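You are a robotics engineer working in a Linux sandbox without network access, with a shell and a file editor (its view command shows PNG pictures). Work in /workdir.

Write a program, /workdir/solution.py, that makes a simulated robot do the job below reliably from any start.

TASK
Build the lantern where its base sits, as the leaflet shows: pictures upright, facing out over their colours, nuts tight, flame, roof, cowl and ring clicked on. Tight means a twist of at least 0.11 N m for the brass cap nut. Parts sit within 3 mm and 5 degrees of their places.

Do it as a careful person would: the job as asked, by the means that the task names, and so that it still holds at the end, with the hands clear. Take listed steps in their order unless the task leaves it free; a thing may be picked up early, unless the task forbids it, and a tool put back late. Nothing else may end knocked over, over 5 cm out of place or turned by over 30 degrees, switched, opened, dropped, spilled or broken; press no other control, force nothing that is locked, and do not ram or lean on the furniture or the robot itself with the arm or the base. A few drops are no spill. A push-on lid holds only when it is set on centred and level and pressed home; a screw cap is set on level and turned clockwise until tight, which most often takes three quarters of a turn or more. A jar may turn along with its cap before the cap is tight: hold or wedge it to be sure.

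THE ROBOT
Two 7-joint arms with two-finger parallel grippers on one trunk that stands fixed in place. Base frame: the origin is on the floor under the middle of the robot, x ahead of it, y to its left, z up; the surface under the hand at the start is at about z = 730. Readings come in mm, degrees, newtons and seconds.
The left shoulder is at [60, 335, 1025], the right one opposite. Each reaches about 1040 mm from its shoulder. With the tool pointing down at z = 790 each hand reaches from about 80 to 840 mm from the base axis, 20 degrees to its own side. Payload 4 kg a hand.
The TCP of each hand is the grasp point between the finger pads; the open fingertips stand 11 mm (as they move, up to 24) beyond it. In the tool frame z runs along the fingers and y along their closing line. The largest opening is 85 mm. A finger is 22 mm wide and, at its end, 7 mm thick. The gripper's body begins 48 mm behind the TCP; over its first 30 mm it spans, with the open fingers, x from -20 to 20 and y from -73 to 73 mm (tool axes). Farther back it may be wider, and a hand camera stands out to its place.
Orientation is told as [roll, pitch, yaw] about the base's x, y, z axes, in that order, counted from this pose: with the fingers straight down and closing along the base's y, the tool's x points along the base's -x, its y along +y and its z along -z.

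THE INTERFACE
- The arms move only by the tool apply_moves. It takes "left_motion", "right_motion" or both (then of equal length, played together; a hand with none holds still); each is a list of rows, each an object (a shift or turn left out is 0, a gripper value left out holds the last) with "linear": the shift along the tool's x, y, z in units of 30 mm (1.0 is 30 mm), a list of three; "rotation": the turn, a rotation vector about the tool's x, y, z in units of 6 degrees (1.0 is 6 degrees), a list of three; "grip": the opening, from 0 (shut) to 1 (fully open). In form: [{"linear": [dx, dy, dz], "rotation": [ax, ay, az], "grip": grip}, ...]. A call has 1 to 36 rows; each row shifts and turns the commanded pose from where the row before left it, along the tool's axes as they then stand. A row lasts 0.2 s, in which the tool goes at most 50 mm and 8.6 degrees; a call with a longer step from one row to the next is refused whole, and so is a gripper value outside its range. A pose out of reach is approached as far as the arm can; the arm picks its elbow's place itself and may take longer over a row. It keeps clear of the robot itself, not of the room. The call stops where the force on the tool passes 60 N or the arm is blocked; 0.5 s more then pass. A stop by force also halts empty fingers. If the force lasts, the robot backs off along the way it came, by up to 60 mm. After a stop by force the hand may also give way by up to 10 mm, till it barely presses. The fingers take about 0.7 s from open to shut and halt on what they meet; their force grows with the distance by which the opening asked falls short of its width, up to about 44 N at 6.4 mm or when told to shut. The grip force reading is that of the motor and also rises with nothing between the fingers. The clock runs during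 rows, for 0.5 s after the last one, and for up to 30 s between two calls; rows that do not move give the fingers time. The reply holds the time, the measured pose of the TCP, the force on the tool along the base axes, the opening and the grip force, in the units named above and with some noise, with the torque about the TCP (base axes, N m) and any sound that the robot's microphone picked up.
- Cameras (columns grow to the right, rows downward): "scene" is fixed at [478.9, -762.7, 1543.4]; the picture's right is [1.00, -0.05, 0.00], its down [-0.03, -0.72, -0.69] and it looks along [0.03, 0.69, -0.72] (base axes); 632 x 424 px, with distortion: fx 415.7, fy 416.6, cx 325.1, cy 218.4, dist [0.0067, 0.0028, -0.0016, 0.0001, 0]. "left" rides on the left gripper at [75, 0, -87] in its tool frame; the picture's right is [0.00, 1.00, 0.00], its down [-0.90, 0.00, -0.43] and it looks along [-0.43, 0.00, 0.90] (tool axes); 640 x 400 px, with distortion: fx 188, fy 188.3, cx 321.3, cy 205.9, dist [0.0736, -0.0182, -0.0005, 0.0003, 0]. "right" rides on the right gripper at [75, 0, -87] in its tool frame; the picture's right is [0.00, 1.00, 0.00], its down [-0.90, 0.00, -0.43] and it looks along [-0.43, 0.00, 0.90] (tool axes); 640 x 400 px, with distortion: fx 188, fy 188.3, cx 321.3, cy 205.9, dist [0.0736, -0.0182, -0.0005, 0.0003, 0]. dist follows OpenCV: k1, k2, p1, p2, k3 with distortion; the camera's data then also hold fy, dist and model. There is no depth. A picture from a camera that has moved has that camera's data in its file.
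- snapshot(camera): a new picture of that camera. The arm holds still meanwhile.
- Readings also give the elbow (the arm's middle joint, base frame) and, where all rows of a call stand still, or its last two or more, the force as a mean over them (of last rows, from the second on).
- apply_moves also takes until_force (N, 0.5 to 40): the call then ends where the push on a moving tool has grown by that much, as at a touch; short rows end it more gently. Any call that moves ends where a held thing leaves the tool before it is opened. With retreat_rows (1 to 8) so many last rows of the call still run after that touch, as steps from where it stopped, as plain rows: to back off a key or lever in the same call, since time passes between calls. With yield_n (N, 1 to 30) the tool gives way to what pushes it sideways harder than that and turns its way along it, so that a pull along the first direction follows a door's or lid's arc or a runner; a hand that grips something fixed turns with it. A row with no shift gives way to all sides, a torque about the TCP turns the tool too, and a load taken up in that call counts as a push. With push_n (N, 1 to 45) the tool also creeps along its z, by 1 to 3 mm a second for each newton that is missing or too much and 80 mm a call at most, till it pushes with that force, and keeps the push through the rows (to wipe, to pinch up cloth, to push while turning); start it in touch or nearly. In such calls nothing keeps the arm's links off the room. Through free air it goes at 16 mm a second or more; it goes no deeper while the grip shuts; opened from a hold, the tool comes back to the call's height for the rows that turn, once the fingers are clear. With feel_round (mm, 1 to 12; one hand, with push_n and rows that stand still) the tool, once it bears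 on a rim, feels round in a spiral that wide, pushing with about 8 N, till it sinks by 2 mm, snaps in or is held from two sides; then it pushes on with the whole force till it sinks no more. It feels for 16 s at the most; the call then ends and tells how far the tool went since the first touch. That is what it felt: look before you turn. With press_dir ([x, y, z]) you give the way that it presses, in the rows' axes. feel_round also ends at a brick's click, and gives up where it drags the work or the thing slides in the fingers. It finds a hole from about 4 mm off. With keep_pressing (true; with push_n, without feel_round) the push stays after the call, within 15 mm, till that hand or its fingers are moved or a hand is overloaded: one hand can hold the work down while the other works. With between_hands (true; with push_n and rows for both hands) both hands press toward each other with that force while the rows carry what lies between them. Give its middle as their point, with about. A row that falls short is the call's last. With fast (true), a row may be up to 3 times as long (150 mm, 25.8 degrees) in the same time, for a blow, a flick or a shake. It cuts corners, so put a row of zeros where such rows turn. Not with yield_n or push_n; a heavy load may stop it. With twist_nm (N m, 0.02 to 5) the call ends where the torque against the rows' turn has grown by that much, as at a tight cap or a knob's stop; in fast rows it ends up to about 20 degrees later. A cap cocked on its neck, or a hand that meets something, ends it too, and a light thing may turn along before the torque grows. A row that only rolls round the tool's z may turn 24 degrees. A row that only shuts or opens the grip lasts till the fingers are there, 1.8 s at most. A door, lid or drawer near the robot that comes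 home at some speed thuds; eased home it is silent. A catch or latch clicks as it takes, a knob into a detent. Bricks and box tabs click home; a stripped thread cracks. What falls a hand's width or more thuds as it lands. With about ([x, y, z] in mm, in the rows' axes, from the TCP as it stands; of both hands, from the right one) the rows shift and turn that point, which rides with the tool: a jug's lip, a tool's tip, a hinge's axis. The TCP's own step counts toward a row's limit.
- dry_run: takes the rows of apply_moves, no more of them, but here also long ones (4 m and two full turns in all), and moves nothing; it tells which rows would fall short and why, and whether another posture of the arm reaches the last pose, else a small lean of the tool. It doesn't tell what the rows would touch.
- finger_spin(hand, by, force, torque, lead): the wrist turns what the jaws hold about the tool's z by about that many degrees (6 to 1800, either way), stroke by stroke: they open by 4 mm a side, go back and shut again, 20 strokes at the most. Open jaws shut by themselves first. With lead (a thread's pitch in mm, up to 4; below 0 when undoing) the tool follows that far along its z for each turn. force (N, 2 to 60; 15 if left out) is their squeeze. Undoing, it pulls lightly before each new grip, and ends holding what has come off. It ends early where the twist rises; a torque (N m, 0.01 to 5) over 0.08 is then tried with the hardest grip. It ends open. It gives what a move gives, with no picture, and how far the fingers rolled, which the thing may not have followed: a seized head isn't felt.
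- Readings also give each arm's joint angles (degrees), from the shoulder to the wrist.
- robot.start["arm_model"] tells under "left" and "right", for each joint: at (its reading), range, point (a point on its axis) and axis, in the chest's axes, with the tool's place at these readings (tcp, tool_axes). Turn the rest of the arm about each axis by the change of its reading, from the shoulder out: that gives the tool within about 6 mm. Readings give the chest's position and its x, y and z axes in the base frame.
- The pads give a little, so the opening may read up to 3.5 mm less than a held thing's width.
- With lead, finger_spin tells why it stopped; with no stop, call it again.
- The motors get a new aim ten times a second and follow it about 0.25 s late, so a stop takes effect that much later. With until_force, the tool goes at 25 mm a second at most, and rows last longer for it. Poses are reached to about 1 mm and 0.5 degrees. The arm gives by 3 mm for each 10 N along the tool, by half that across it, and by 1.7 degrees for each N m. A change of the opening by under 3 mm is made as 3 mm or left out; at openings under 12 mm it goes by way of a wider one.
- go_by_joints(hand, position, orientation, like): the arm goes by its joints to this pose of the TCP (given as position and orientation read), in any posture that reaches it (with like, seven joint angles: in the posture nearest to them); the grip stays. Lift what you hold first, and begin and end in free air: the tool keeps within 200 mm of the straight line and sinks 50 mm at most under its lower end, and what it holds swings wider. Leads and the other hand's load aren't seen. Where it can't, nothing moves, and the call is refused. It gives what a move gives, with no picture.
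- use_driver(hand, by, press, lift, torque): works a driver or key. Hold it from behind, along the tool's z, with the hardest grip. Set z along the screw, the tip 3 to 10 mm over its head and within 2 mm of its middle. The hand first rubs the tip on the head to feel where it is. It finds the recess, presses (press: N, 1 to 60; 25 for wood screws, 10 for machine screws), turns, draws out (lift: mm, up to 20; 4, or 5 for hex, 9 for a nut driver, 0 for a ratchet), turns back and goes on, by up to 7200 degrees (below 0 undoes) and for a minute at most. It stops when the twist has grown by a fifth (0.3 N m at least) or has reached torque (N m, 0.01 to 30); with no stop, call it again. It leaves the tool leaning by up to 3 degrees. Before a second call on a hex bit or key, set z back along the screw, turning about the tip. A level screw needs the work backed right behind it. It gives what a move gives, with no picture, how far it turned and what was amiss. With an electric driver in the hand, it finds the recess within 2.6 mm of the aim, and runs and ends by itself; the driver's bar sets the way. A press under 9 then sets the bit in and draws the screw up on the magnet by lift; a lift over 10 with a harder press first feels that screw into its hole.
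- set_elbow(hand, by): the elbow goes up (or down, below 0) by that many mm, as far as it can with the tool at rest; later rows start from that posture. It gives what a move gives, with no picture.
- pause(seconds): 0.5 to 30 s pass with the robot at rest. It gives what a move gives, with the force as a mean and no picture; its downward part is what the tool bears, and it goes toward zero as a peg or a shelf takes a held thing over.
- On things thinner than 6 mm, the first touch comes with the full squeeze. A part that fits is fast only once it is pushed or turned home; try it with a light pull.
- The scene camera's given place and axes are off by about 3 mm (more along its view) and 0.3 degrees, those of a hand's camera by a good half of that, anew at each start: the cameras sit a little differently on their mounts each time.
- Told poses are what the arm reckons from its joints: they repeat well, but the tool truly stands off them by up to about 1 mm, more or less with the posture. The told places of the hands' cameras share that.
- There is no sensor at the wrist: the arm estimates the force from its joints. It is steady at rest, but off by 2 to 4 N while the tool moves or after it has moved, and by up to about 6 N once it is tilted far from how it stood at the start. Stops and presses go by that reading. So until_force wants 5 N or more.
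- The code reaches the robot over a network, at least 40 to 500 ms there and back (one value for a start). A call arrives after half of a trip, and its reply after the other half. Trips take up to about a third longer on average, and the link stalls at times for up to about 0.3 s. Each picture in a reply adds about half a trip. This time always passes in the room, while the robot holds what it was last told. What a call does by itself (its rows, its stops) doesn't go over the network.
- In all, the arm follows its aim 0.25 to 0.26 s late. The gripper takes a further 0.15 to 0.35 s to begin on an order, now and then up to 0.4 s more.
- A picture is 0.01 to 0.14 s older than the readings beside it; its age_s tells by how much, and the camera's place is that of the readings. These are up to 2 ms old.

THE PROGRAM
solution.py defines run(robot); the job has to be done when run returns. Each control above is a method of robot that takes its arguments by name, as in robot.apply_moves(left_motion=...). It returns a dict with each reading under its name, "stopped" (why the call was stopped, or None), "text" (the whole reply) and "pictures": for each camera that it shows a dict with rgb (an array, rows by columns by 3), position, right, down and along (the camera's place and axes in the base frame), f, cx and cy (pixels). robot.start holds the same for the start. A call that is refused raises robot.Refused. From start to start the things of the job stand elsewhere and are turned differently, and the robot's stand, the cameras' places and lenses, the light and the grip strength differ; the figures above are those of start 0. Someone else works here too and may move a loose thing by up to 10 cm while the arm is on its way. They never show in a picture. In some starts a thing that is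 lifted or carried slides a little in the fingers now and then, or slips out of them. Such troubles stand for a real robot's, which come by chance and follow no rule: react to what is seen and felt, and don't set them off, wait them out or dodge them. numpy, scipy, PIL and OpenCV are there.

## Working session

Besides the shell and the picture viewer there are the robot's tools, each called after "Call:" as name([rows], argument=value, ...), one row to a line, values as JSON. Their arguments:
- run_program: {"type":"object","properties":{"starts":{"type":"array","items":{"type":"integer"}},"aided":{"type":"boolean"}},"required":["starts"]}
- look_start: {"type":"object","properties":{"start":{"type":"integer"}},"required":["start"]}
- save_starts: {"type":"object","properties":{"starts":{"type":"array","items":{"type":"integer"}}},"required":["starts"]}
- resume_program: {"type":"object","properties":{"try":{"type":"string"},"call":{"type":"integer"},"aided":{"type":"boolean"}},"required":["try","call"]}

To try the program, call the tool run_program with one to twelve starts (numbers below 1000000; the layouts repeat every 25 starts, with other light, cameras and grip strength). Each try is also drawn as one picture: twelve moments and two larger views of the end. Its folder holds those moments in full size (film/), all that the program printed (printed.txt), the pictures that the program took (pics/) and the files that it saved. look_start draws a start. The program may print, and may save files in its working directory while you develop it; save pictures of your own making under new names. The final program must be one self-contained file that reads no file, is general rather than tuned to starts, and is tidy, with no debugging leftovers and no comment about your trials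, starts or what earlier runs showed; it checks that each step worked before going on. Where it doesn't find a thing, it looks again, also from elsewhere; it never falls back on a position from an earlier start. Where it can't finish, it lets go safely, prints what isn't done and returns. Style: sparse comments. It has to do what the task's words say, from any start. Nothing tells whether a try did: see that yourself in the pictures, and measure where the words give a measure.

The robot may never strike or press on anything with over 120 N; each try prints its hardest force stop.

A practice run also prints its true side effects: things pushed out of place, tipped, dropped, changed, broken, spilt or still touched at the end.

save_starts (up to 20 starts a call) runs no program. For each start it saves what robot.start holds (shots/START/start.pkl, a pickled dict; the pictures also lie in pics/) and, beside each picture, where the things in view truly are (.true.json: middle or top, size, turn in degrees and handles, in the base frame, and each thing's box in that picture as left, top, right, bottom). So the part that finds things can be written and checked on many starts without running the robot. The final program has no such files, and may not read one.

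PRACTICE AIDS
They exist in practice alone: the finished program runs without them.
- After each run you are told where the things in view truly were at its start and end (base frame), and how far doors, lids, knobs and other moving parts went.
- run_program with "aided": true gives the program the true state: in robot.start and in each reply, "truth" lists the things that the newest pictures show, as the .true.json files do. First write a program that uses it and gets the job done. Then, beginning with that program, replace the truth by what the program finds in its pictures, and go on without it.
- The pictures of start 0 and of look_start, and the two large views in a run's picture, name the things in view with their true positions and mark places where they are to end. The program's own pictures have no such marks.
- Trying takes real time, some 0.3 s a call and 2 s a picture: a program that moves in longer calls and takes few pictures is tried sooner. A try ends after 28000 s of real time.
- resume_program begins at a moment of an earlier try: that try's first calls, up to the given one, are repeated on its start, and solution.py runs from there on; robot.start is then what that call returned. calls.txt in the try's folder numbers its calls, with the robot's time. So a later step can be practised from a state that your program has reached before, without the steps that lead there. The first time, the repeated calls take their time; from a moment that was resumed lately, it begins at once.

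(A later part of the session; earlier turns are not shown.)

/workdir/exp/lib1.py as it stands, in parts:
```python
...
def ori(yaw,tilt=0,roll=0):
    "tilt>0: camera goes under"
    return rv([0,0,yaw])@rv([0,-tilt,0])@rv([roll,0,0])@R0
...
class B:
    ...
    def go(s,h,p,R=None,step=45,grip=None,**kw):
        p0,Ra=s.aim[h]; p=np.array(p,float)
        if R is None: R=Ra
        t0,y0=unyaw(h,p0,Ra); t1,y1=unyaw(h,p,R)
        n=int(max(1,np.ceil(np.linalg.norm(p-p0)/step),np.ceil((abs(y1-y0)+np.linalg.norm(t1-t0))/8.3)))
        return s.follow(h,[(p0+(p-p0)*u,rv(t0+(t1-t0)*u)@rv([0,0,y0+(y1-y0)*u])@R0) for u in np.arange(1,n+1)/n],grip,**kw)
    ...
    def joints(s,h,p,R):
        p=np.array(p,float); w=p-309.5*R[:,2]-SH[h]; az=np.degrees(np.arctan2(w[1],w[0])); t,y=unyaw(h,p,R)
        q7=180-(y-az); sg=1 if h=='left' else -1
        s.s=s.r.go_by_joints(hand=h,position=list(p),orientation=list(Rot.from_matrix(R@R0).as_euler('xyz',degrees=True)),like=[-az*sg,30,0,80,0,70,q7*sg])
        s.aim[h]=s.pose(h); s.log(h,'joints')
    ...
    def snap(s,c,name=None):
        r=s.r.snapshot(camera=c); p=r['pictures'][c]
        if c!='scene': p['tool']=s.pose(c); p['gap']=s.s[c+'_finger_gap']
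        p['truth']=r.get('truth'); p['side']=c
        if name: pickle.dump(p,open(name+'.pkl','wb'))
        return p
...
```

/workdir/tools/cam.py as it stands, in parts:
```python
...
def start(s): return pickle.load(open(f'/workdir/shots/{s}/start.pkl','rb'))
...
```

```bash
cd /workdir
cat > exp/e7.py <<'E'
def run(robot):
    b=B(robot); y=[t for t in robot.start['truth'] if t['name']=='top frame'][0]['centre'][1]+285
    b.joints('right',[520,y-330,960],ori(180)); b.joints('left',[430,y+260,980],ori(180))
    def look(h,n,p,yaw,t):
        b.go(h,(p[0],p[1]+y,p[2]),ori(yaw,t)); b.snap(h,n)
    look('right','sr0',(540,-370,915),180,0); look('right','sr1',(460,-180,915),180,0)
    for i,a in enumerate([((575,-10,935),180,0),((650,-70,935),270,-10),((640,0,935),180,-25),((640,40,935),90,25)]): look('right',f'cr{i}',*a)
    b.go('right',(450,y-330,960),ori(150))
    look('left','sl0',(430,220,930),180,0); look('left','sl1',(540,200,930),180,0); look('left','sl2',(740,130,930),180,-20)
    for i,a in enumerate([((650,70,935),90,-10),((575,10,935),180,0),((640,0,935),180,-25),((640,-40,935),270,25)]): look('left',f'cl{i}',*a)
    b.snap('scene','scene')
E
cat exp/lib1.py exp/e7.py > solution.py
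```

```text
(no output)
```

Call:
run_program(starts=[1,2,4,5,6,8,9,10,12,19,22,23], aided=true)

```text
start 1: the program ran to its end; ended at 63 s after 30 calls; force stops 0; side effects: none; picture: runs/010_start1/film.png
truly, at the start (base frame, mm): candle cup middle [582.0, -347.0, 750.0], turned -84.0 degrees; candle body middle [732.0, -551.0, 750.0], turned 51.0 degrees; battery middle [536.0, -528.0, 743.0], turned 3.0 degrees; grooved post middle [760.0, 210.0, 802.0], turned -90.0 degrees; grooved post middle [760.0, 150.0, 802.0], turned -90.0 degrees; grooved post middle [760.0, 90.0, 802.0], turned -90.0 degrees; grooved post middle [760.0, 30.0, 802.0], turned -90.0 degrees; leaf panel middle [665.0, 180.0, 797.0], turned -90.0 degrees; sun panel middle [560.0, 65.0, 797.0], turned -90.0 degrees; wave panel middle [560.0, 180.0, 797.0], turned -90.0 degrees; flower panel middle [665.0, 65.0, 797.0], turned -90.0 degrees; top frame middle [715.0, -410.0, 755.0], turned -90.0 degrees; flame top middle [487.0, -393.0, 758.0], turned -98.0 degrees; brass cap nut middle [529.0, 153.0, 749.0], turned 117.0 degrees; brass cap nut middle [762.0, -159.0, 749.0], turned 170.0 degrees; brass cap nut middle [479.0, -150.0, 749.0], turned -6.0 degrees
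truly, at the end (base frame, mm): candle cup middle [582.0, -347.0, 750.0], turned -84.0 degrees; candle body middle [732.0, -551.0, 750.0], turned 51.0 degrees; battery middle [536.0, -528.0, 743.0], turned 3.0 degrees; grooved post middle [760.0, 210.0, 802.0], turned -90.0 degrees; grooved post middle [760.0, 90.0, 802.0], turned -90.0 degrees; grooved post middle [760.0, 30.0, 802.0], turned -90.0 degrees; leaf panel middle [665.0, 180.0, 797.0], turned -90.0 degrees; sun panel middle [560.0, 65.0, 797.0], turned -90.0 degrees; wave panel middle [560.0, 180.0, 797.0], turned -90.0 degrees; flower panel middle [665.0, 65.0, 797.0], turned -90.0 degrees; top frame middle [715.0, -410.0, 755.0], turned -90.0 degrees; flame top middle [487.0, -393.0, 758.0], turned -98.0 degrees; brass cap nut middle [529.0, 153.0, 749.0], turned 117.0 degrees; brass cap nut middle [762.0, -159.0, 749.0], turned 170.0 degrees; brass cap nut middle [479.0, -150.0, 749.0], turned -6.0 degrees; brass cap nut middle [504.0, -325.0, 749.0], turned 24.0 degrees

start 2: the program ran to its end; ended at 63 s after 30 calls; force stops 0; side effects: none; picture: runs/010_start2/film.png
truly, at the start (base frame, mm): candle cup middle [454.0, -247.0, 749.0], turned 164.0 degrees; candle body middle [518.0, -341.0, 759.0], turned 114.0 degrees; battery middle [740.0, -404.0, 755.0], turned -80.0 degrees; grooved post middle [760.0, 360.0, 802.0], turned -90.0 degrees; grooved post middle [760.0, 300.0, 802.0], turned -90.0 degrees; grooved post middle [760.0, 240.0, 802.0], turned -90.0 degrees; grooved post middle [760.0, 180.0, 802.0], turned -90.0 degrees; leaf panel middle [665.0, 330.0, 797.0], turned -90.0 degrees; sun panel middle [560.0, 215.0, 797.0], turned -90.0 degrees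; wave panel middle [560.0, 330.0, 797.0], turned -90.0 degrees; flower panel middle [665.0, 215.0, 797.0], turned -90.0 degrees; top frame middle [715.0, -260.0, 755.0], turned -90.0 degrees; flame top middle [527.0, -204.0, 758.0], turned 56.0 degrees; brass cap nut middle [486.0, -2.0, 749.0], turned 40.0 degrees; brass cap nut middle [474.0, 55.0, 749.0], turned 44.0 degrees; brass cap nut middle [523.0, 232.0, 749.0], turned -148.0 degrees
truly, at the end (base frame, mm): candle cup middle [454.0, -247.0, 749.0], turned 164.0 degrees; candle body middle [518.0, -341.0, 759.0], turned 114.0 degrees; battery middle [740.0, -404.0, 755.0], turned -80.0 degrees; grooved post middle [760.0, 300.0, 802.0], turned -90.0 degrees; grooved post middle [760.0, 240.0, 802.0], turned -90.0 degrees; grooved post middle [760.0, 180.0, 802.0], turned -90.0 degrees; leaf panel middle [665.0, 330.0, 797.0], turned -90.0 degrees; sun panel middle [560.0, 215.0, 797.0], turned -90.0 degrees; wave panel middle [560.0, 330.0, 797.0], turned -90.0 degrees; flower panel middle [665.0, 215.0, 797.0], turned -90.0 degrees; top frame middle [715.0, -260.0, 755.0], turned -90.0 degrees; flame top middle [527.0, -204.0, 758.0], turned 56.0 degrees; brass cap nut middle [486.0, -2.0, 749.0], turned 40.0 degrees; brass cap nut middle [474.0, 55.0, 749.0], turned 44.0 degrees; brass cap nut middle [523.0, 232.0, 749.0], turned -148.0 degrees; brass cap nut middle [594.0, -192.0, 749.0], turned 90.0 degrees

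start 4: the program ran to its end; ended at 57 s after 30 calls; force stops 0; side effects: none; picture: runs/010_start4/film.png
truly, at the start (base frame, mm): candle cup middle [473.0, -157.0, 750.0], turned -41.0 degrees; candle body middle [605.0, -295.0, 759.0], turned 150.0 degrees; battery middle [532.0, -384.0, 743.0], turned 1.0 degrees; grooved post middle [760.0, 360.0, 802.0], turned -90.0 degrees; grooved post middle [760.0, 300.0, 802.0], turned -90.0 degrees; grooved post middle [760.0, 240.0, 802.0], turned -90.0 degrees; grooved post middle [760.0, 180.0, 802.0], turned -90.0 degrees; leaf panel middle [665.0, 330.0, 797.0], turned -90.0 degrees; sun panel middle [560.0, 215.0, 797.0], turned -90.0 degrees; wave panel middle [560.0, 330.0, 797.0], turned -90.0 degrees; flower panel middle [665.0, 215.0, 797.0], turned -90.0 degrees; top frame middle [715.0, -260.0, 755.0], turned -90.0 degrees; flame top middle [459.0, 50.0, 758.0], turned -117.0 degrees; brass cap nut middle [439.0, 250.0, 740.0], turned 82.0 degrees; brass cap nut middle [695.0, 150.0, 749.0], turned -33.0 degrees; brass cap nut middle [448.0, -7.0, 740.0], turned -151.0 degrees
truly, at the end (base frame, mm): candle cup middle [473.0, -157.0, 750.0], turned -41.0 degrees; candle body middle [605.0, -295.0, 759.0], turned 150.0 degrees; battery middle [532.0, -384.0, 743.0], turned 1.0 degrees; grooved post middle [760.0, 360.0, 802.0], turned -90.0 degrees; grooved post middle [760.0, 300.0, 802.0], turned -90.0 degrees; grooved post middle [760.0, 240.0, 802.0], turned -90.0 degrees; grooved post middle [760.0, 180.0, 802.0], turned -90.0 degrees; leaf panel middle [665.0, 330.0, 797.0], turned -90.0 degrees; sun panel middle [560.0, 215.0, 797.0], turned -90.0 degrees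; wave panel middle [560.0, 330.0, 797.0], turned -90.0 degrees; flower panel middle [665.0, 215.0, 797.0], turned -90.0 degrees; top frame middle [715.0, -260.0, 755.0], turned -90.0 degrees; flame top middle [459.0, 50.0, 758.0], turned -117.0 degrees; brass cap nut middle [439.0, 250.0, 740.0], turned 82.0 degrees; brass cap nut middle [695.0, 150.0, 749.0], turned -33.0 degrees; brass cap nut middle [448.0, -7.0, 740.0], turned -151.0 degrees

start 5: the program ran to its end; ended at 64 s after 30 calls; force stops 0; side effects: none; picture: runs/010_start5/film.png
truly, at the start (base frame, mm): candle cup middle [627.0, -89.0, 750.0], turned -179.0 degrees; candle body middle [606.0, -411.0, 750.0], turned -41.0 degrees; battery middle [583.0, -332.0, 764.0], turned 110.0 degrees; grooved post middle [760.0, 360.0, 802.0], turned -90.0 degrees; grooved post middle [760.0, 300.0, 802.0], turned -90.0 degrees; grooved post middle [760.0, 240.0, 802.0], turned -90.0 degrees; grooved post middle [760.0, 180.0, 802.0], turned -90.0 degrees; leaf panel middle [665.0, 330.0, 797.0], turned -90.0 degrees; sun panel middle [560.0, 215.0, 797.0], turned -90.0 degrees; wave panel middle [560.0, 330.0, 797.0], turned -90.0 degrees; flower panel middle [665.0, 215.0, 797.0], turned -90.0 degrees; top frame middle [715.0, -260.0, 755.0], turned -90.0 degrees; flame top middle [475.0, -324.0, 758.0], turned -50.0 degrees; brass cap nut middle [468.0, 180.0, 749.0], turned -35.0 degrees; brass cap nut middle [516.0, 149.0, 749.0], turned 77.0 degrees; brass cap nut middle [483.0, 330.0, 749.0], turned 25.0 degrees
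truly, at the end (base frame, mm): candle cup middle [627.0, -89.0, 750.0], turned -179.0 degrees; candle body middle [606.0, -411.0, 750.0], turned -41.0 degrees; battery middle [583.0, -332.0, 764.0], turned 110.0 degrees; grooved post middle [760.0, 360.0, 802.0], turned -90.0 degrees; grooved post middle [760.0, 300.0, 802.0], turned -90.0 degrees; grooved post middle [760.0, 240.0, 802.0], turned -90.0 degrees; grooved post middle [760.0, 180.0, 802.0], turned -90.0 degrees; leaf panel middle [665.0, 330.0, 797.0], turned -90.0 degrees; sun panel middle [560.0, 215.0, 797.0], turned -90.0 degrees; wave panel middle [560.0, 330.0, 797.0], turned -90.0 degrees; flower panel middle [665.0, 215.0, 797.0], turned -90.0 degrees; top frame middle [715.0, -260.0, 755.0], turned -90.0 degrees; flame top middle [475.0, -324.0, 758.0], turned -50.0 degrees; brass cap nut middle [468.0, 180.0, 749.0], turned -35.0 degrees; brass cap nut middle [516.0, 149.0, 749.0], turned 77.0 degrees; brass cap nut middle [483.0, 330.0, 749.0], turned 25.0 degrees

start 6: the program ran to its end; ended at 57 s after 30 calls; force stops 0; side effects: none; picture: runs/010_start6/film.png
truly, at the start (base frame, mm): candle cup middle [536.0, -287.0, 750.0], turned -10.0 degrees; candle body middle [641.0, -451.0, 750.0], turned -42.0 degrees; battery middle [516.0, -373.0, 764.0], turned 42.0 degrees; grooved post middle [760.0, 310.0, 802.0], turned -90.0 degrees; grooved post middle [760.0, 250.0, 802.0], turned -90.0 degrees; grooved post middle [760.0, 190.0, 802.0], turned -90.0 degrees; grooved post middle [760.0, 130.0, 802.0], turned -90.0 degrees; leaf panel middle [665.0, 280.0, 797.0], turned -90.0 degrees; sun panel middle [560.0, 165.0, 797.0], turned -90.0 degrees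; wave panel middle [560.0, 280.0, 797.0], turned -90.0 degrees; flower panel middle [665.0, 165.0, 797.0], turned -90.0 degrees; top frame middle [715.0, -310.0, 755.0], turned -90.0 degrees; flame top middle [451.0, -247.0, 749.0], turned -3.0 degrees; brass cap nut middle [517.0, 359.0, 740.0], turned -114.0 degrees; brass cap nut middle [651.0, 78.0, 749.0], turned -166.0 degrees; brass cap nut middle [486.0, 210.0, 749.0], turned -82.0 degrees
truly, at the end (base frame, mm): candle cup middle [536.0, -287.0, 750.0], turned -10.0 degrees; candle body middle [641.0, -451.0, 750.0], turned -42.0 degrees; battery middle [516.0, -373.0, 764.0], turned 42.0 degrees; grooved post middle [760.0, 310.0, 802.0], turned -90.0 degrees; grooved post middle [760.0, 250.0, 802.0], turned -90.0 degrees; grooved post middle [760.0, 190.0, 802.0], turned -90.0 degrees; grooved post middle [760.0, 130.0, 802.0], turned -90.0 degrees; leaf panel middle [665.0, 280.0, 797.0], turned -90.0 degrees; sun panel middle [560.0, 165.0, 797.0], turned -90.0 degrees; wave panel middle [560.0, 280.0, 797.0], turned -90.0 degrees; flower panel middle [665.0, 165.0, 797.0], turned -90.0 degrees; top frame middle [715.0, -310.0, 755.0], turned -90.0 degrees; flame top middle [451.0, -247.0, 749.0], turned -3.0 degrees; brass cap nut middle [517.0, 359.0, 740.0], turned -114.0 degrees; brass cap nut middle [651.0, 78.0, 749.0], turned -166.0 degrees; brass cap nut middle [486.0, 210.0, 749.0], turned -82.0 degrees

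start 8: the program ran to its end; ended at 69 s after 30 calls; force stops 0; side effects: none; picture: runs/010_start8/film.png
truly, at the start (base frame, mm): candle cup middle [606.0, -280.0, 750.0], turned -90.0 degrees; candle body middle [630.0, -478.0, 749.0], turned -173.0 degrees; battery middle [686.0, -564.0, 755.0], turned 125.0 degrees; grooved post middle [760.0, 260.0, 802.0], turned -90.0 degrees; grooved post middle [760.0, 200.0, 802.0], turned -90.0 degrees; grooved post middle [760.0, 140.0, 802.0], turned -90.0 degrees; grooved post middle [760.0, 80.0, 802.0], turned -90.0 degrees; leaf panel middle [665.0, 230.0, 797.0], turned -90.0 degrees; sun panel middle [560.0, 115.0, 797.0], turned -90.0 degrees; wave panel middle [560.0, 230.0, 797.0], turned -90.0 degrees; flower panel middle [665.0, 115.0, 797.0], turned -90.0 degrees; top frame middle [715.0, -360.0, 755.0], turned -90.0 degrees; flame top middle [576.0, -340.0, 758.0], turned 56.0 degrees; brass cap nut middle [448.0, -118.0, 743.0], turned -69.0 degrees; brass cap nut middle [480.0, -15.0, 749.0], turned -85.0 degrees; brass cap nut middle [491.0, 114.0, 749.0], turned 114.0 degrees
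truly, at the end (base frame, mm): candle cup middle [606.0, -280.0, 750.0], turned -90.0 degrees; candle body middle [630.0, -478.0, 749.0], turned -173.0 degrees; battery middle [686.0, -564.0, 755.0], turned 125.0 degrees; grooved post middle [760.0, 260.0, 802.0], turned -90.0 degrees; grooved post middle [760.0, 200.0, 802.0], turned -90.0 degrees; grooved post middle [760.0, 140.0, 802.0], turned -90.0 degrees; grooved post middle [760.0, 80.0, 802.0], turned -90.0 degrees; leaf panel middle [665.0, 230.0, 797.0], turned -90.0 degrees; sun panel middle [560.0, 115.0, 797.0], turned -90.0 degrees; wave panel middle [560.0, 230.0, 797.0], turned -90.0 degrees; flower panel middle [665.0, 115.0, 797.0], turned -90.0 degrees; top frame middle [715.0, -360.0, 755.0], turned -90.0 degrees; flame top middle [576.0, -340.0, 758.0], turned 56.0 degrees; brass cap nut middle [448.0, -118.0, 743.0], turned -69.0 degrees; brass cap nut middle [480.0, -15.0, 749.0], turned -85.0 degrees; brass cap nut middle [491.0, 114.0, 749.0], turned 114.0 degrees

start 9: the program ran to its end; ended at 61 s after 30 calls; force stops 0; side effects: none; picture: runs/010_start9/film.png
truly, at the start (base frame, mm): candle cup middle [786.0, 44.0, 750.0], turned 140.0 degrees; candle body middle [599.0, -407.0, 750.0], turned -49.0 degrees; battery middle [663.0, -386.0, 755.0], turned 168.0 degrees; grooved post middle [760.0, 360.0, 802.0], turned -90.0 degrees; grooved post middle [760.0, 300.0, 802.0], turned -90.0 degrees; grooved post middle [760.0, 240.0, 802.0], turned -90.0 degrees; grooved post middle [760.0, 180.0, 802.0], turned -90.0 degrees; leaf panel middle [665.0, 330.0, 797.0], turned -90.0 degrees; sun panel middle [560.0, 215.0, 797.0], turned -90.0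 degrees; wave panel middle [560.0, 330.0, 797.0], turned -90.0 degrees; flower panel middle [665.0, 215.0, 797.0], turned -90.0 degrees; top frame middle [715.0, -260.0, 755.0], turned -90.0 degrees; flame top middle [471.0, 28.0, 758.0], turned 61.0 degrees; brass cap nut middle [518.0, 377.0, 749.0], turned 91.0 degrees; brass cap nut middle [439.0, 231.0, 740.0], turned -72.0 degrees; brass cap nut middle [660.0, -75.0, 749.0], turned 99.0 degrees
truly, at the end (base frame, mm): candle cup middle [786.0, 44.0, 750.0], turned 140.0 degrees; candle body middle [599.0, -407.0, 750.0], turned -49.0 degrees; battery middle [663.0, -386.0, 755.0], turned 168.0 degrees; grooved post middle [760.0, 360.0, 802.0], turned -90.0 degrees; grooved post middle [760.0, 300.0, 802.0], turned -90.0 degrees; grooved post middle [760.0, 240.0, 802.0], turned -90.0 degrees; grooved post middle [760.0, 180.0, 802.0], turned -90.0 degrees; leaf panel middle [665.0, 330.0, 797.0], turned -90.0 degrees; sun panel middle [560.0, 215.0, 797.0], turned -90.0 degrees; wave panel middle [560.0, 330.0, 797.0], turned -90.0 degrees; flower panel middle [665.0, 215.0, 797.0], turned -90.0 degrees; top frame middle [715.0, -260.0, 755.0], turned -90.0 degrees; flame top middle [471.0, 28.0, 758.0], turned 61.0 degrees; brass cap nut middle [518.0, 377.0, 749.0], turned 91.0 degrees; brass cap nut middle [439.0, 231.0, 740.0], turned -72.0 degrees; brass cap nut middle [660.0, -75.0, 749.0], turned 99.0 degrees

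start 10: the program ran to its end; ended at 64 s after 30 calls; force stops 0; side effects: none; picture: runs/010_start10/film.png
truly, at the start (base frame, mm): candle cup middle [529.0, -228.0, 750.0], turned 3.0 degrees; candle body middle [606.0, -356.0, 759.0], turned -155.0 degrees; battery middle [585.0, -487.0, 755.0], turned 155.0 degrees; grooved post middle [760.0, 310.0, 802.0], turned -90.0 degrees; grooved post middle [760.0, 250.0, 802.0], turned -90.0 degrees; grooved post middle [760.0, 190.0, 802.0], turned -90.0 degrees; grooved post middle [760.0, 130.0, 802.0], turned -90.0 degrees; leaf panel middle [665.0, 280.0, 797.0], turned -90.0 degrees; sun panel middle [560.0, 165.0, 797.0], turned -90.0 degrees; wave panel middle [560.0, 280.0, 797.0], turned -90.0 degrees; flower panel middle [665.0, 165.0, 797.0], turned -90.0 degrees; top frame middle [715.0, -310.0, 755.0], turned -90.0 degrees; flame top middle [469.0, -263.0, 758.0], turned -11.0 degrees; brass cap nut middle [500.0, -25.0, 749.0], turned 86.0 degrees; brass cap nut middle [837.0, 118.0, 740.0], turned 178.0 degrees; brass cap nut middle [445.0, 132.0, 740.0], turned 161.0 degrees
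truly, at the end (base frame, mm): candle cup middle [529.0, -228.0, 750.0], turned 3.0 degrees; candle body middle [606.0, -356.0, 759.0], turned -155.0 degrees; battery middle [585.0, -487.0, 755.0], turned 155.0 degrees; grooved post middle [760.0, 310.0, 802.0], turned -90.0 degrees; grooved post middle [760.0, 250.0, 802.0], turned -90.0 degrees; grooved post middle [760.0, 190.0, 802.0], turned -90.0 degrees; grooved post middle [760.0, 130.0, 802.0], turned -90.0 degrees; leaf panel middle [665.0, 280.0, 797.0], turned -90.0 degrees; sun panel middle [560.0, 165.0, 797.0], turned -90.0 degrees; wave panel middle [560.0, 280.0, 797.0], turned -90.0 degrees; flower panel middle [665.0, 165.0, 797.0], turned -90.0 degrees; top frame middle [715.0, -310.0, 755.0], turned -90.0 degrees; flame top middle [469.0, -263.0, 758.0], turned -11.0 degrees; brass cap nut middle [500.0, -25.0, 749.0], turned 86.0 degrees; brass cap nut middle [837.0, 118.0, 740.0], turned 178.0 degrees; brass cap nut middle [445.0, 132.0, 740.0], turned 161.0 degrees

start 12: the program ran to its end; ended at 53 s after 30 calls; force stops 0; side effects: none; picture: runs/010_start12/film.png
truly, at the start (base frame, mm): candle cup middle [465.0, -190.0, 750.0], turned -55.0 degrees; candle body middle [596.0, -464.0, 750.0], turned -152.0 degrees; battery middle [562.0, -431.0, 743.0], turned -1.0 degrees; grooved post middle [760.0, 310.0, 802.0], turned -90.0 degrees; grooved post middle [760.0, 250.0, 802.0], turned -90.0 degrees; grooved post middle [760.0, 190.0, 802.0], turned -90.0 degrees; grooved post middle [760.0, 130.0, 802.0], turned -90.0 degrees; leaf panel middle [665.0, 280.0, 797.0], turned -90.0 degrees; sun panel middle [560.0, 165.0, 797.0], turned -90.0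 degrees; wave panel middle [560.0, 280.0, 797.0], turned -90.0 degrees; flower panel middle [665.0, 165.0, 797.0], turned -90.0 degrees; top frame middle [715.0, -310.0, 755.0], turned -90.0 degrees; flame top middle [535.0, -254.0, 758.0], turned 94.0 degrees; brass cap nut middle [756.0, 75.0, 749.0], turned 176.0 degrees; brass cap nut middle [444.0, -314.0, 740.0], turned -58.0 degrees; brass cap nut middle [520.0, -115.0, 749.0], turned -28.0 degrees
truly, at the end (base frame, mm): candle cup middle [465.0, -190.0, 750.0], turned -55.0 degrees; candle body middle [596.0, -464.0, 750.0], turned -152.0 degrees; battery middle [562.0, -431.0, 743.0], turned -1.0 degrees; grooved post middle [760.0, 190.0, 802.0], turned -90.0 degrees; grooved post middle [760.0, 130.0, 802.0], turned -90.0 degrees; leaf panel middle [665.0, 280.0, 797.0], turned -90.0 degrees; sun panel middle [560.0, 165.0, 797.0], turned -90.0 degrees; wave panel middle [560.0, 280.0, 797.0], turned -90.0 degrees; flower panel middle [665.0, 165.0, 797.0], turned -90.0 degrees; top frame middle [715.0, -310.0, 755.0], turned -90.0 degrees; flame top middle [535.0, -254.0, 758.0], turned 94.0 degrees; brass cap nut middle [756.0, 75.0, 749.0], turned 176.0 degrees; brass cap nut middle [444.0, -314.0, 740.0], turned -58.0 degrees; brass cap nut middle [520.0, -115.0, 749.0], turned -28.0 degrees; brass cap nut middle [473.0, -342.0, 749.0], turned 127.0 degrees; lantern roof middle [740.0, -175.0, 773.0], turned 180.0 degrees

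start 19: the program ran to its end; ended at 57 s after 30 calls; force stops 0; side effects: none; picture: runs/010_start19/film.png
truly, at the start (base frame, mm): candle cup middle [574.0, -55.0, 750.0], turned -135.0 degrees; candle body middle [604.0, -268.0, 759.0], turned 93.0 degrees; battery middle [650.0, -403.0, 755.0], turned 146.0 degrees; grooved post middle [760.0, 410.0, 802.0], turned -90.0 degrees; grooved post middle [760.0, 350.0, 802.0], turned -90.0 degrees; grooved post middle [760.0, 290.0, 802.0], turned -90.0 degrees; grooved post middle [760.0, 230.0, 802.0], turned -90.0 degrees; leaf panel middle [665.0, 380.0, 797.0], turned -90.0 degrees; sun panel middle [560.0, 265.0, 797.0], turned -90.0 degrees; wave panel middle [560.0, 380.0, 797.0], turned -90.0 degrees; flower panel middle [665.0, 265.0, 797.0], turned -90.0 degrees; top frame middle [715.0, -210.0, 755.0], turned -90.0 degrees; flame top middle [480.0, -264.0, 758.0], turned -6.0 degrees; brass cap nut middle [504.0, 363.0, 749.0], turned 54.0 degrees; brass cap nut middle [610.0, 193.0, 749.0], turned -143.0 degrees; brass cap nut middle [485.0, -102.0, 749.0], turned -32.0 degrees
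truly, at the end (base frame, mm): candle cup middle [574.0, -55.0, 750.0], turned -135.0 degrees; candle body middle [604.0, -268.0, 759.0], turned 93.0 degrees; battery middle [650.0, -403.0, 755.0], turned 146.0 degrees; grooved post middle [760.0, 410.0, 802.0], turned -90.0 degrees; grooved post middle [760.0, 350.0, 802.0], turned -90.0 degrees; grooved post middle [760.0, 290.0, 802.0], turned -90.0 degrees; grooved post middle [760.0, 230.0, 802.0], turned -90.0 degrees; leaf panel middle [665.0, 380.0, 797.0], turned -90.0 degrees; sun panel middle [560.0, 265.0, 797.0], turned -90.0 degrees; wave panel middle [560.0, 380.0, 797.0], turned -90.0 degrees; flower panel middle [665.0, 265.0, 797.0], turned -90.0 degrees; top frame middle [715.0, -210.0, 755.0], turned -90.0 degrees; flame top middle [480.0, -264.0, 758.0], turned -6.0 degrees; brass cap nut middle [504.0, 363.0, 749.0], turned 54.0 degrees; brass cap nut middle [610.0, 193.0, 749.0], turned -143.0 degrees; brass cap nut middle [485.0, -102.0, 749.0], turned -32.0 degrees

start 22: the program ran to its end; ended at 56 s after 30 calls; force stops 0; side effects: none; picture: runs/010_start22/film.png
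truly, at the start (base frame, mm): candle cup middle [604.0, -104.0, 750.0], turned 75.0 degrees; candle body middle [582.0, -235.0, 759.0], turned 164.0 degrees; battery middle [565.0, -339.0, 755.0], turned 89.0 degrees; grooved post middle [760.0, 410.0, 802.0], turned -90.0 degrees; grooved post middle [760.0, 350.0, 802.0], turned -90.0 degrees; grooved post middle [760.0, 290.0, 802.0], turned -90.0 degrees; grooved post middle [760.0, 230.0, 802.0], turned -90.0 degrees; leaf panel middle [665.0, 380.0, 797.0], turned -90.0 degrees; sun panel middle [560.0, 265.0, 797.0], turned -90.0 degrees; wave panel middle [560.0, 380.0, 797.0], turned -90.0 degrees; flower panel middle [665.0, 265.0, 797.0], turned -90.0 degrees; top frame middle [715.0, -210.0, 755.0], turned -90.0 degrees; flame top middle [510.0, -142.0, 758.0], turned -71.0 degrees; brass cap nut middle [503.0, -28.0, 749.0], turned 27.0 degrees; brass cap nut middle [447.0, -60.0, 743.0], turned 39.0 degrees; brass cap nut middle [780.0, 66.0, 749.0], turned -110.0 degrees
truly, at the end (base frame, mm): candle cup middle [604.0, -104.0, 750.0], turned 75.0 degrees; candle body middle [582.0, -235.0, 759.0], turned 164.0 degrees; battery middle [565.0, -339.0, 755.0], turned 89.0 degrees; grooved post middle [760.0, 410.0, 802.0], turned -90.0 degrees; grooved post middle [760.0, 350.0, 802.0], turned -90.0 degrees; grooved post middle [760.0, 290.0, 802.0], turned -90.0 degrees; grooved post middle [760.0, 230.0, 802.0], turned -90.0 degrees; leaf panel middle [665.0, 380.0, 797.0], turned -90.0 degrees; sun panel middle [560.0, 265.0, 797.0], turned -90.0 degrees; wave panel middle [560.0, 380.0, 797.0], turned -90.0 degrees; flower panel middle [665.0, 265.0, 797.0], turned -90.0 degrees; top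 frame middle [715.0, -210.0, 755.0], turned -90.0 degrees; flame top middle [510.0, -142.0, 758.0], turned -71.0 degrees; brass cap nut middle [503.0, -28.0, 749.0], turned 27.0 degrees; brass cap nut middle [447.0, -60.0, 743.0], turned 39.0 degrees; brass cap nut middle [780.0, 66.0, 749.0], turned -110.0 degrees

start 23: the program ran to its end; ended at 57 s after 30 calls; force stops 0; side effects: none; picture: runs/010_start23/film.png
truly, at the start (base frame, mm): candle cup middle [469.0, -405.0, 750.0], turned 75.0 degrees; candle body middle [684.0, -551.0, 750.0], turned 70.0 degrees; battery middle [592.0, -462.0, 764.0], turned -20.0 degrees; grooved post middle [760.0, 210.0, 802.0], turned -90.0 degrees; grooved post middle [760.0, 150.0, 802.0], turned -90.0 degrees; grooved post middle [760.0, 90.0, 802.0], turned -90.0 degrees; grooved post middle [760.0, 30.0, 802.0], turned -90.0 degrees; leaf panel middle [665.0, 180.0, 797.0], turned -90.0 degrees; sun panel middle [560.0, 65.0, 797.0], turned -90.0 degrees; wave panel middle [560.0, 180.0, 797.0], turned -90.0 degrees; flower panel middle [665.0, 65.0, 797.0], turned -90.0 degrees; top frame middle [715.0, -410.0, 755.0], turned -90.0 degrees; flame top middle [643.0, -244.0, 758.0], turned -101.0 degrees; brass cap nut middle [555.0, -239.0, 749.0], turned 167.0 degrees; brass cap nut middle [483.0, -307.0, 749.0], turned 86.0 degrees; brass cap nut middle [488.0, -14.0, 749.0], turned -35.0 degrees
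truly, at the end (base frame, mm): candle cup middle [469.0, -405.0, 750.0], turned 75.0 degrees; candle body middle [684.0, -551.0, 750.0], turned 70.0 degrees; battery middle [592.0, -462.0, 764.0], turned -20.0 degrees; grooved post middle [760.0, 210.0, 802.0], turned -90.0 degrees; grooved post middle [760.0, 150.0, 802.0], turned -90.0 degrees; grooved post middle [760.0, 90.0, 802.0], turned -90.0 degrees; leaf panel middle [665.0, 180.0, 797.0], turned -90.0 degrees; sun panel middle [560.0, 65.0, 797.0], turned -90.0 degrees; wave panel middle [560.0, 180.0, 797.0], turned -90.0 degrees; flower panel middle [665.0, 65.0, 797.0], turned -90.0 degrees; top frame middle [715.0, -410.0, 755.0], turned -90.0 degrees; flame top middle [643.0, -244.0, 758.0], turned -101.0 degrees; brass cap nut middle [555.0, -239.0, 749.0], turned 167.0 degrees; brass cap nut middle [483.0, -307.0, 749.0], turned 86.0 degrees; brass cap nut middle [488.0, -14.0, 749.0], turned -35.0 degrees; brass cap nut middle [443.0, -180.0, 740.0], turned 80.0 degrees
```

```bash
cd /workdir; for d in $(ls -d runs/* | tail -12); do echo $d $(stat -c %y $d/solution.py | cut -c12-19) $(stat -c %y $d/log.txt | cut -c12-19) $(tail -1 $d/log.txt | awk '{print $(NF-2),$(NF-1),$NF}') $(grep -c reset $d/log.txt); done
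```

```text
runs/010_start1 05:40:15 05:41:14 62.1 58 [] 0
runs/010_start10 05:40:14 05:41:13 62.9 58 [] 0
runs/010_start12 05:40:44 05:41:38 52.9 52 [] 0
runs/010_start19 05:40:44 05:41:36 56.0 50 [] 0
runs/010_start2 05:40:00 05:40:59 62.0 58 [] 0
runs/010_start22 05:40:38 05:41:31 55.3 52 [] 0
runs/010_start23 05:40:11 05:41:08 56.3 55 [] 0
runs/010_start4 05:40:00 05:40:57 56.6 57 [] 0
runs/010_start5 05:40:16 05:41:16 63.0 58 [] 0
runs/010_start6 05:39:59 05:40:55 56.7 55 [] 0
runs/010_start8 05:40:45 05:41:45 67.1 58 [] 0
runs/010_start9 05:39:59 05:40:59 60.1 59 [] 0
```

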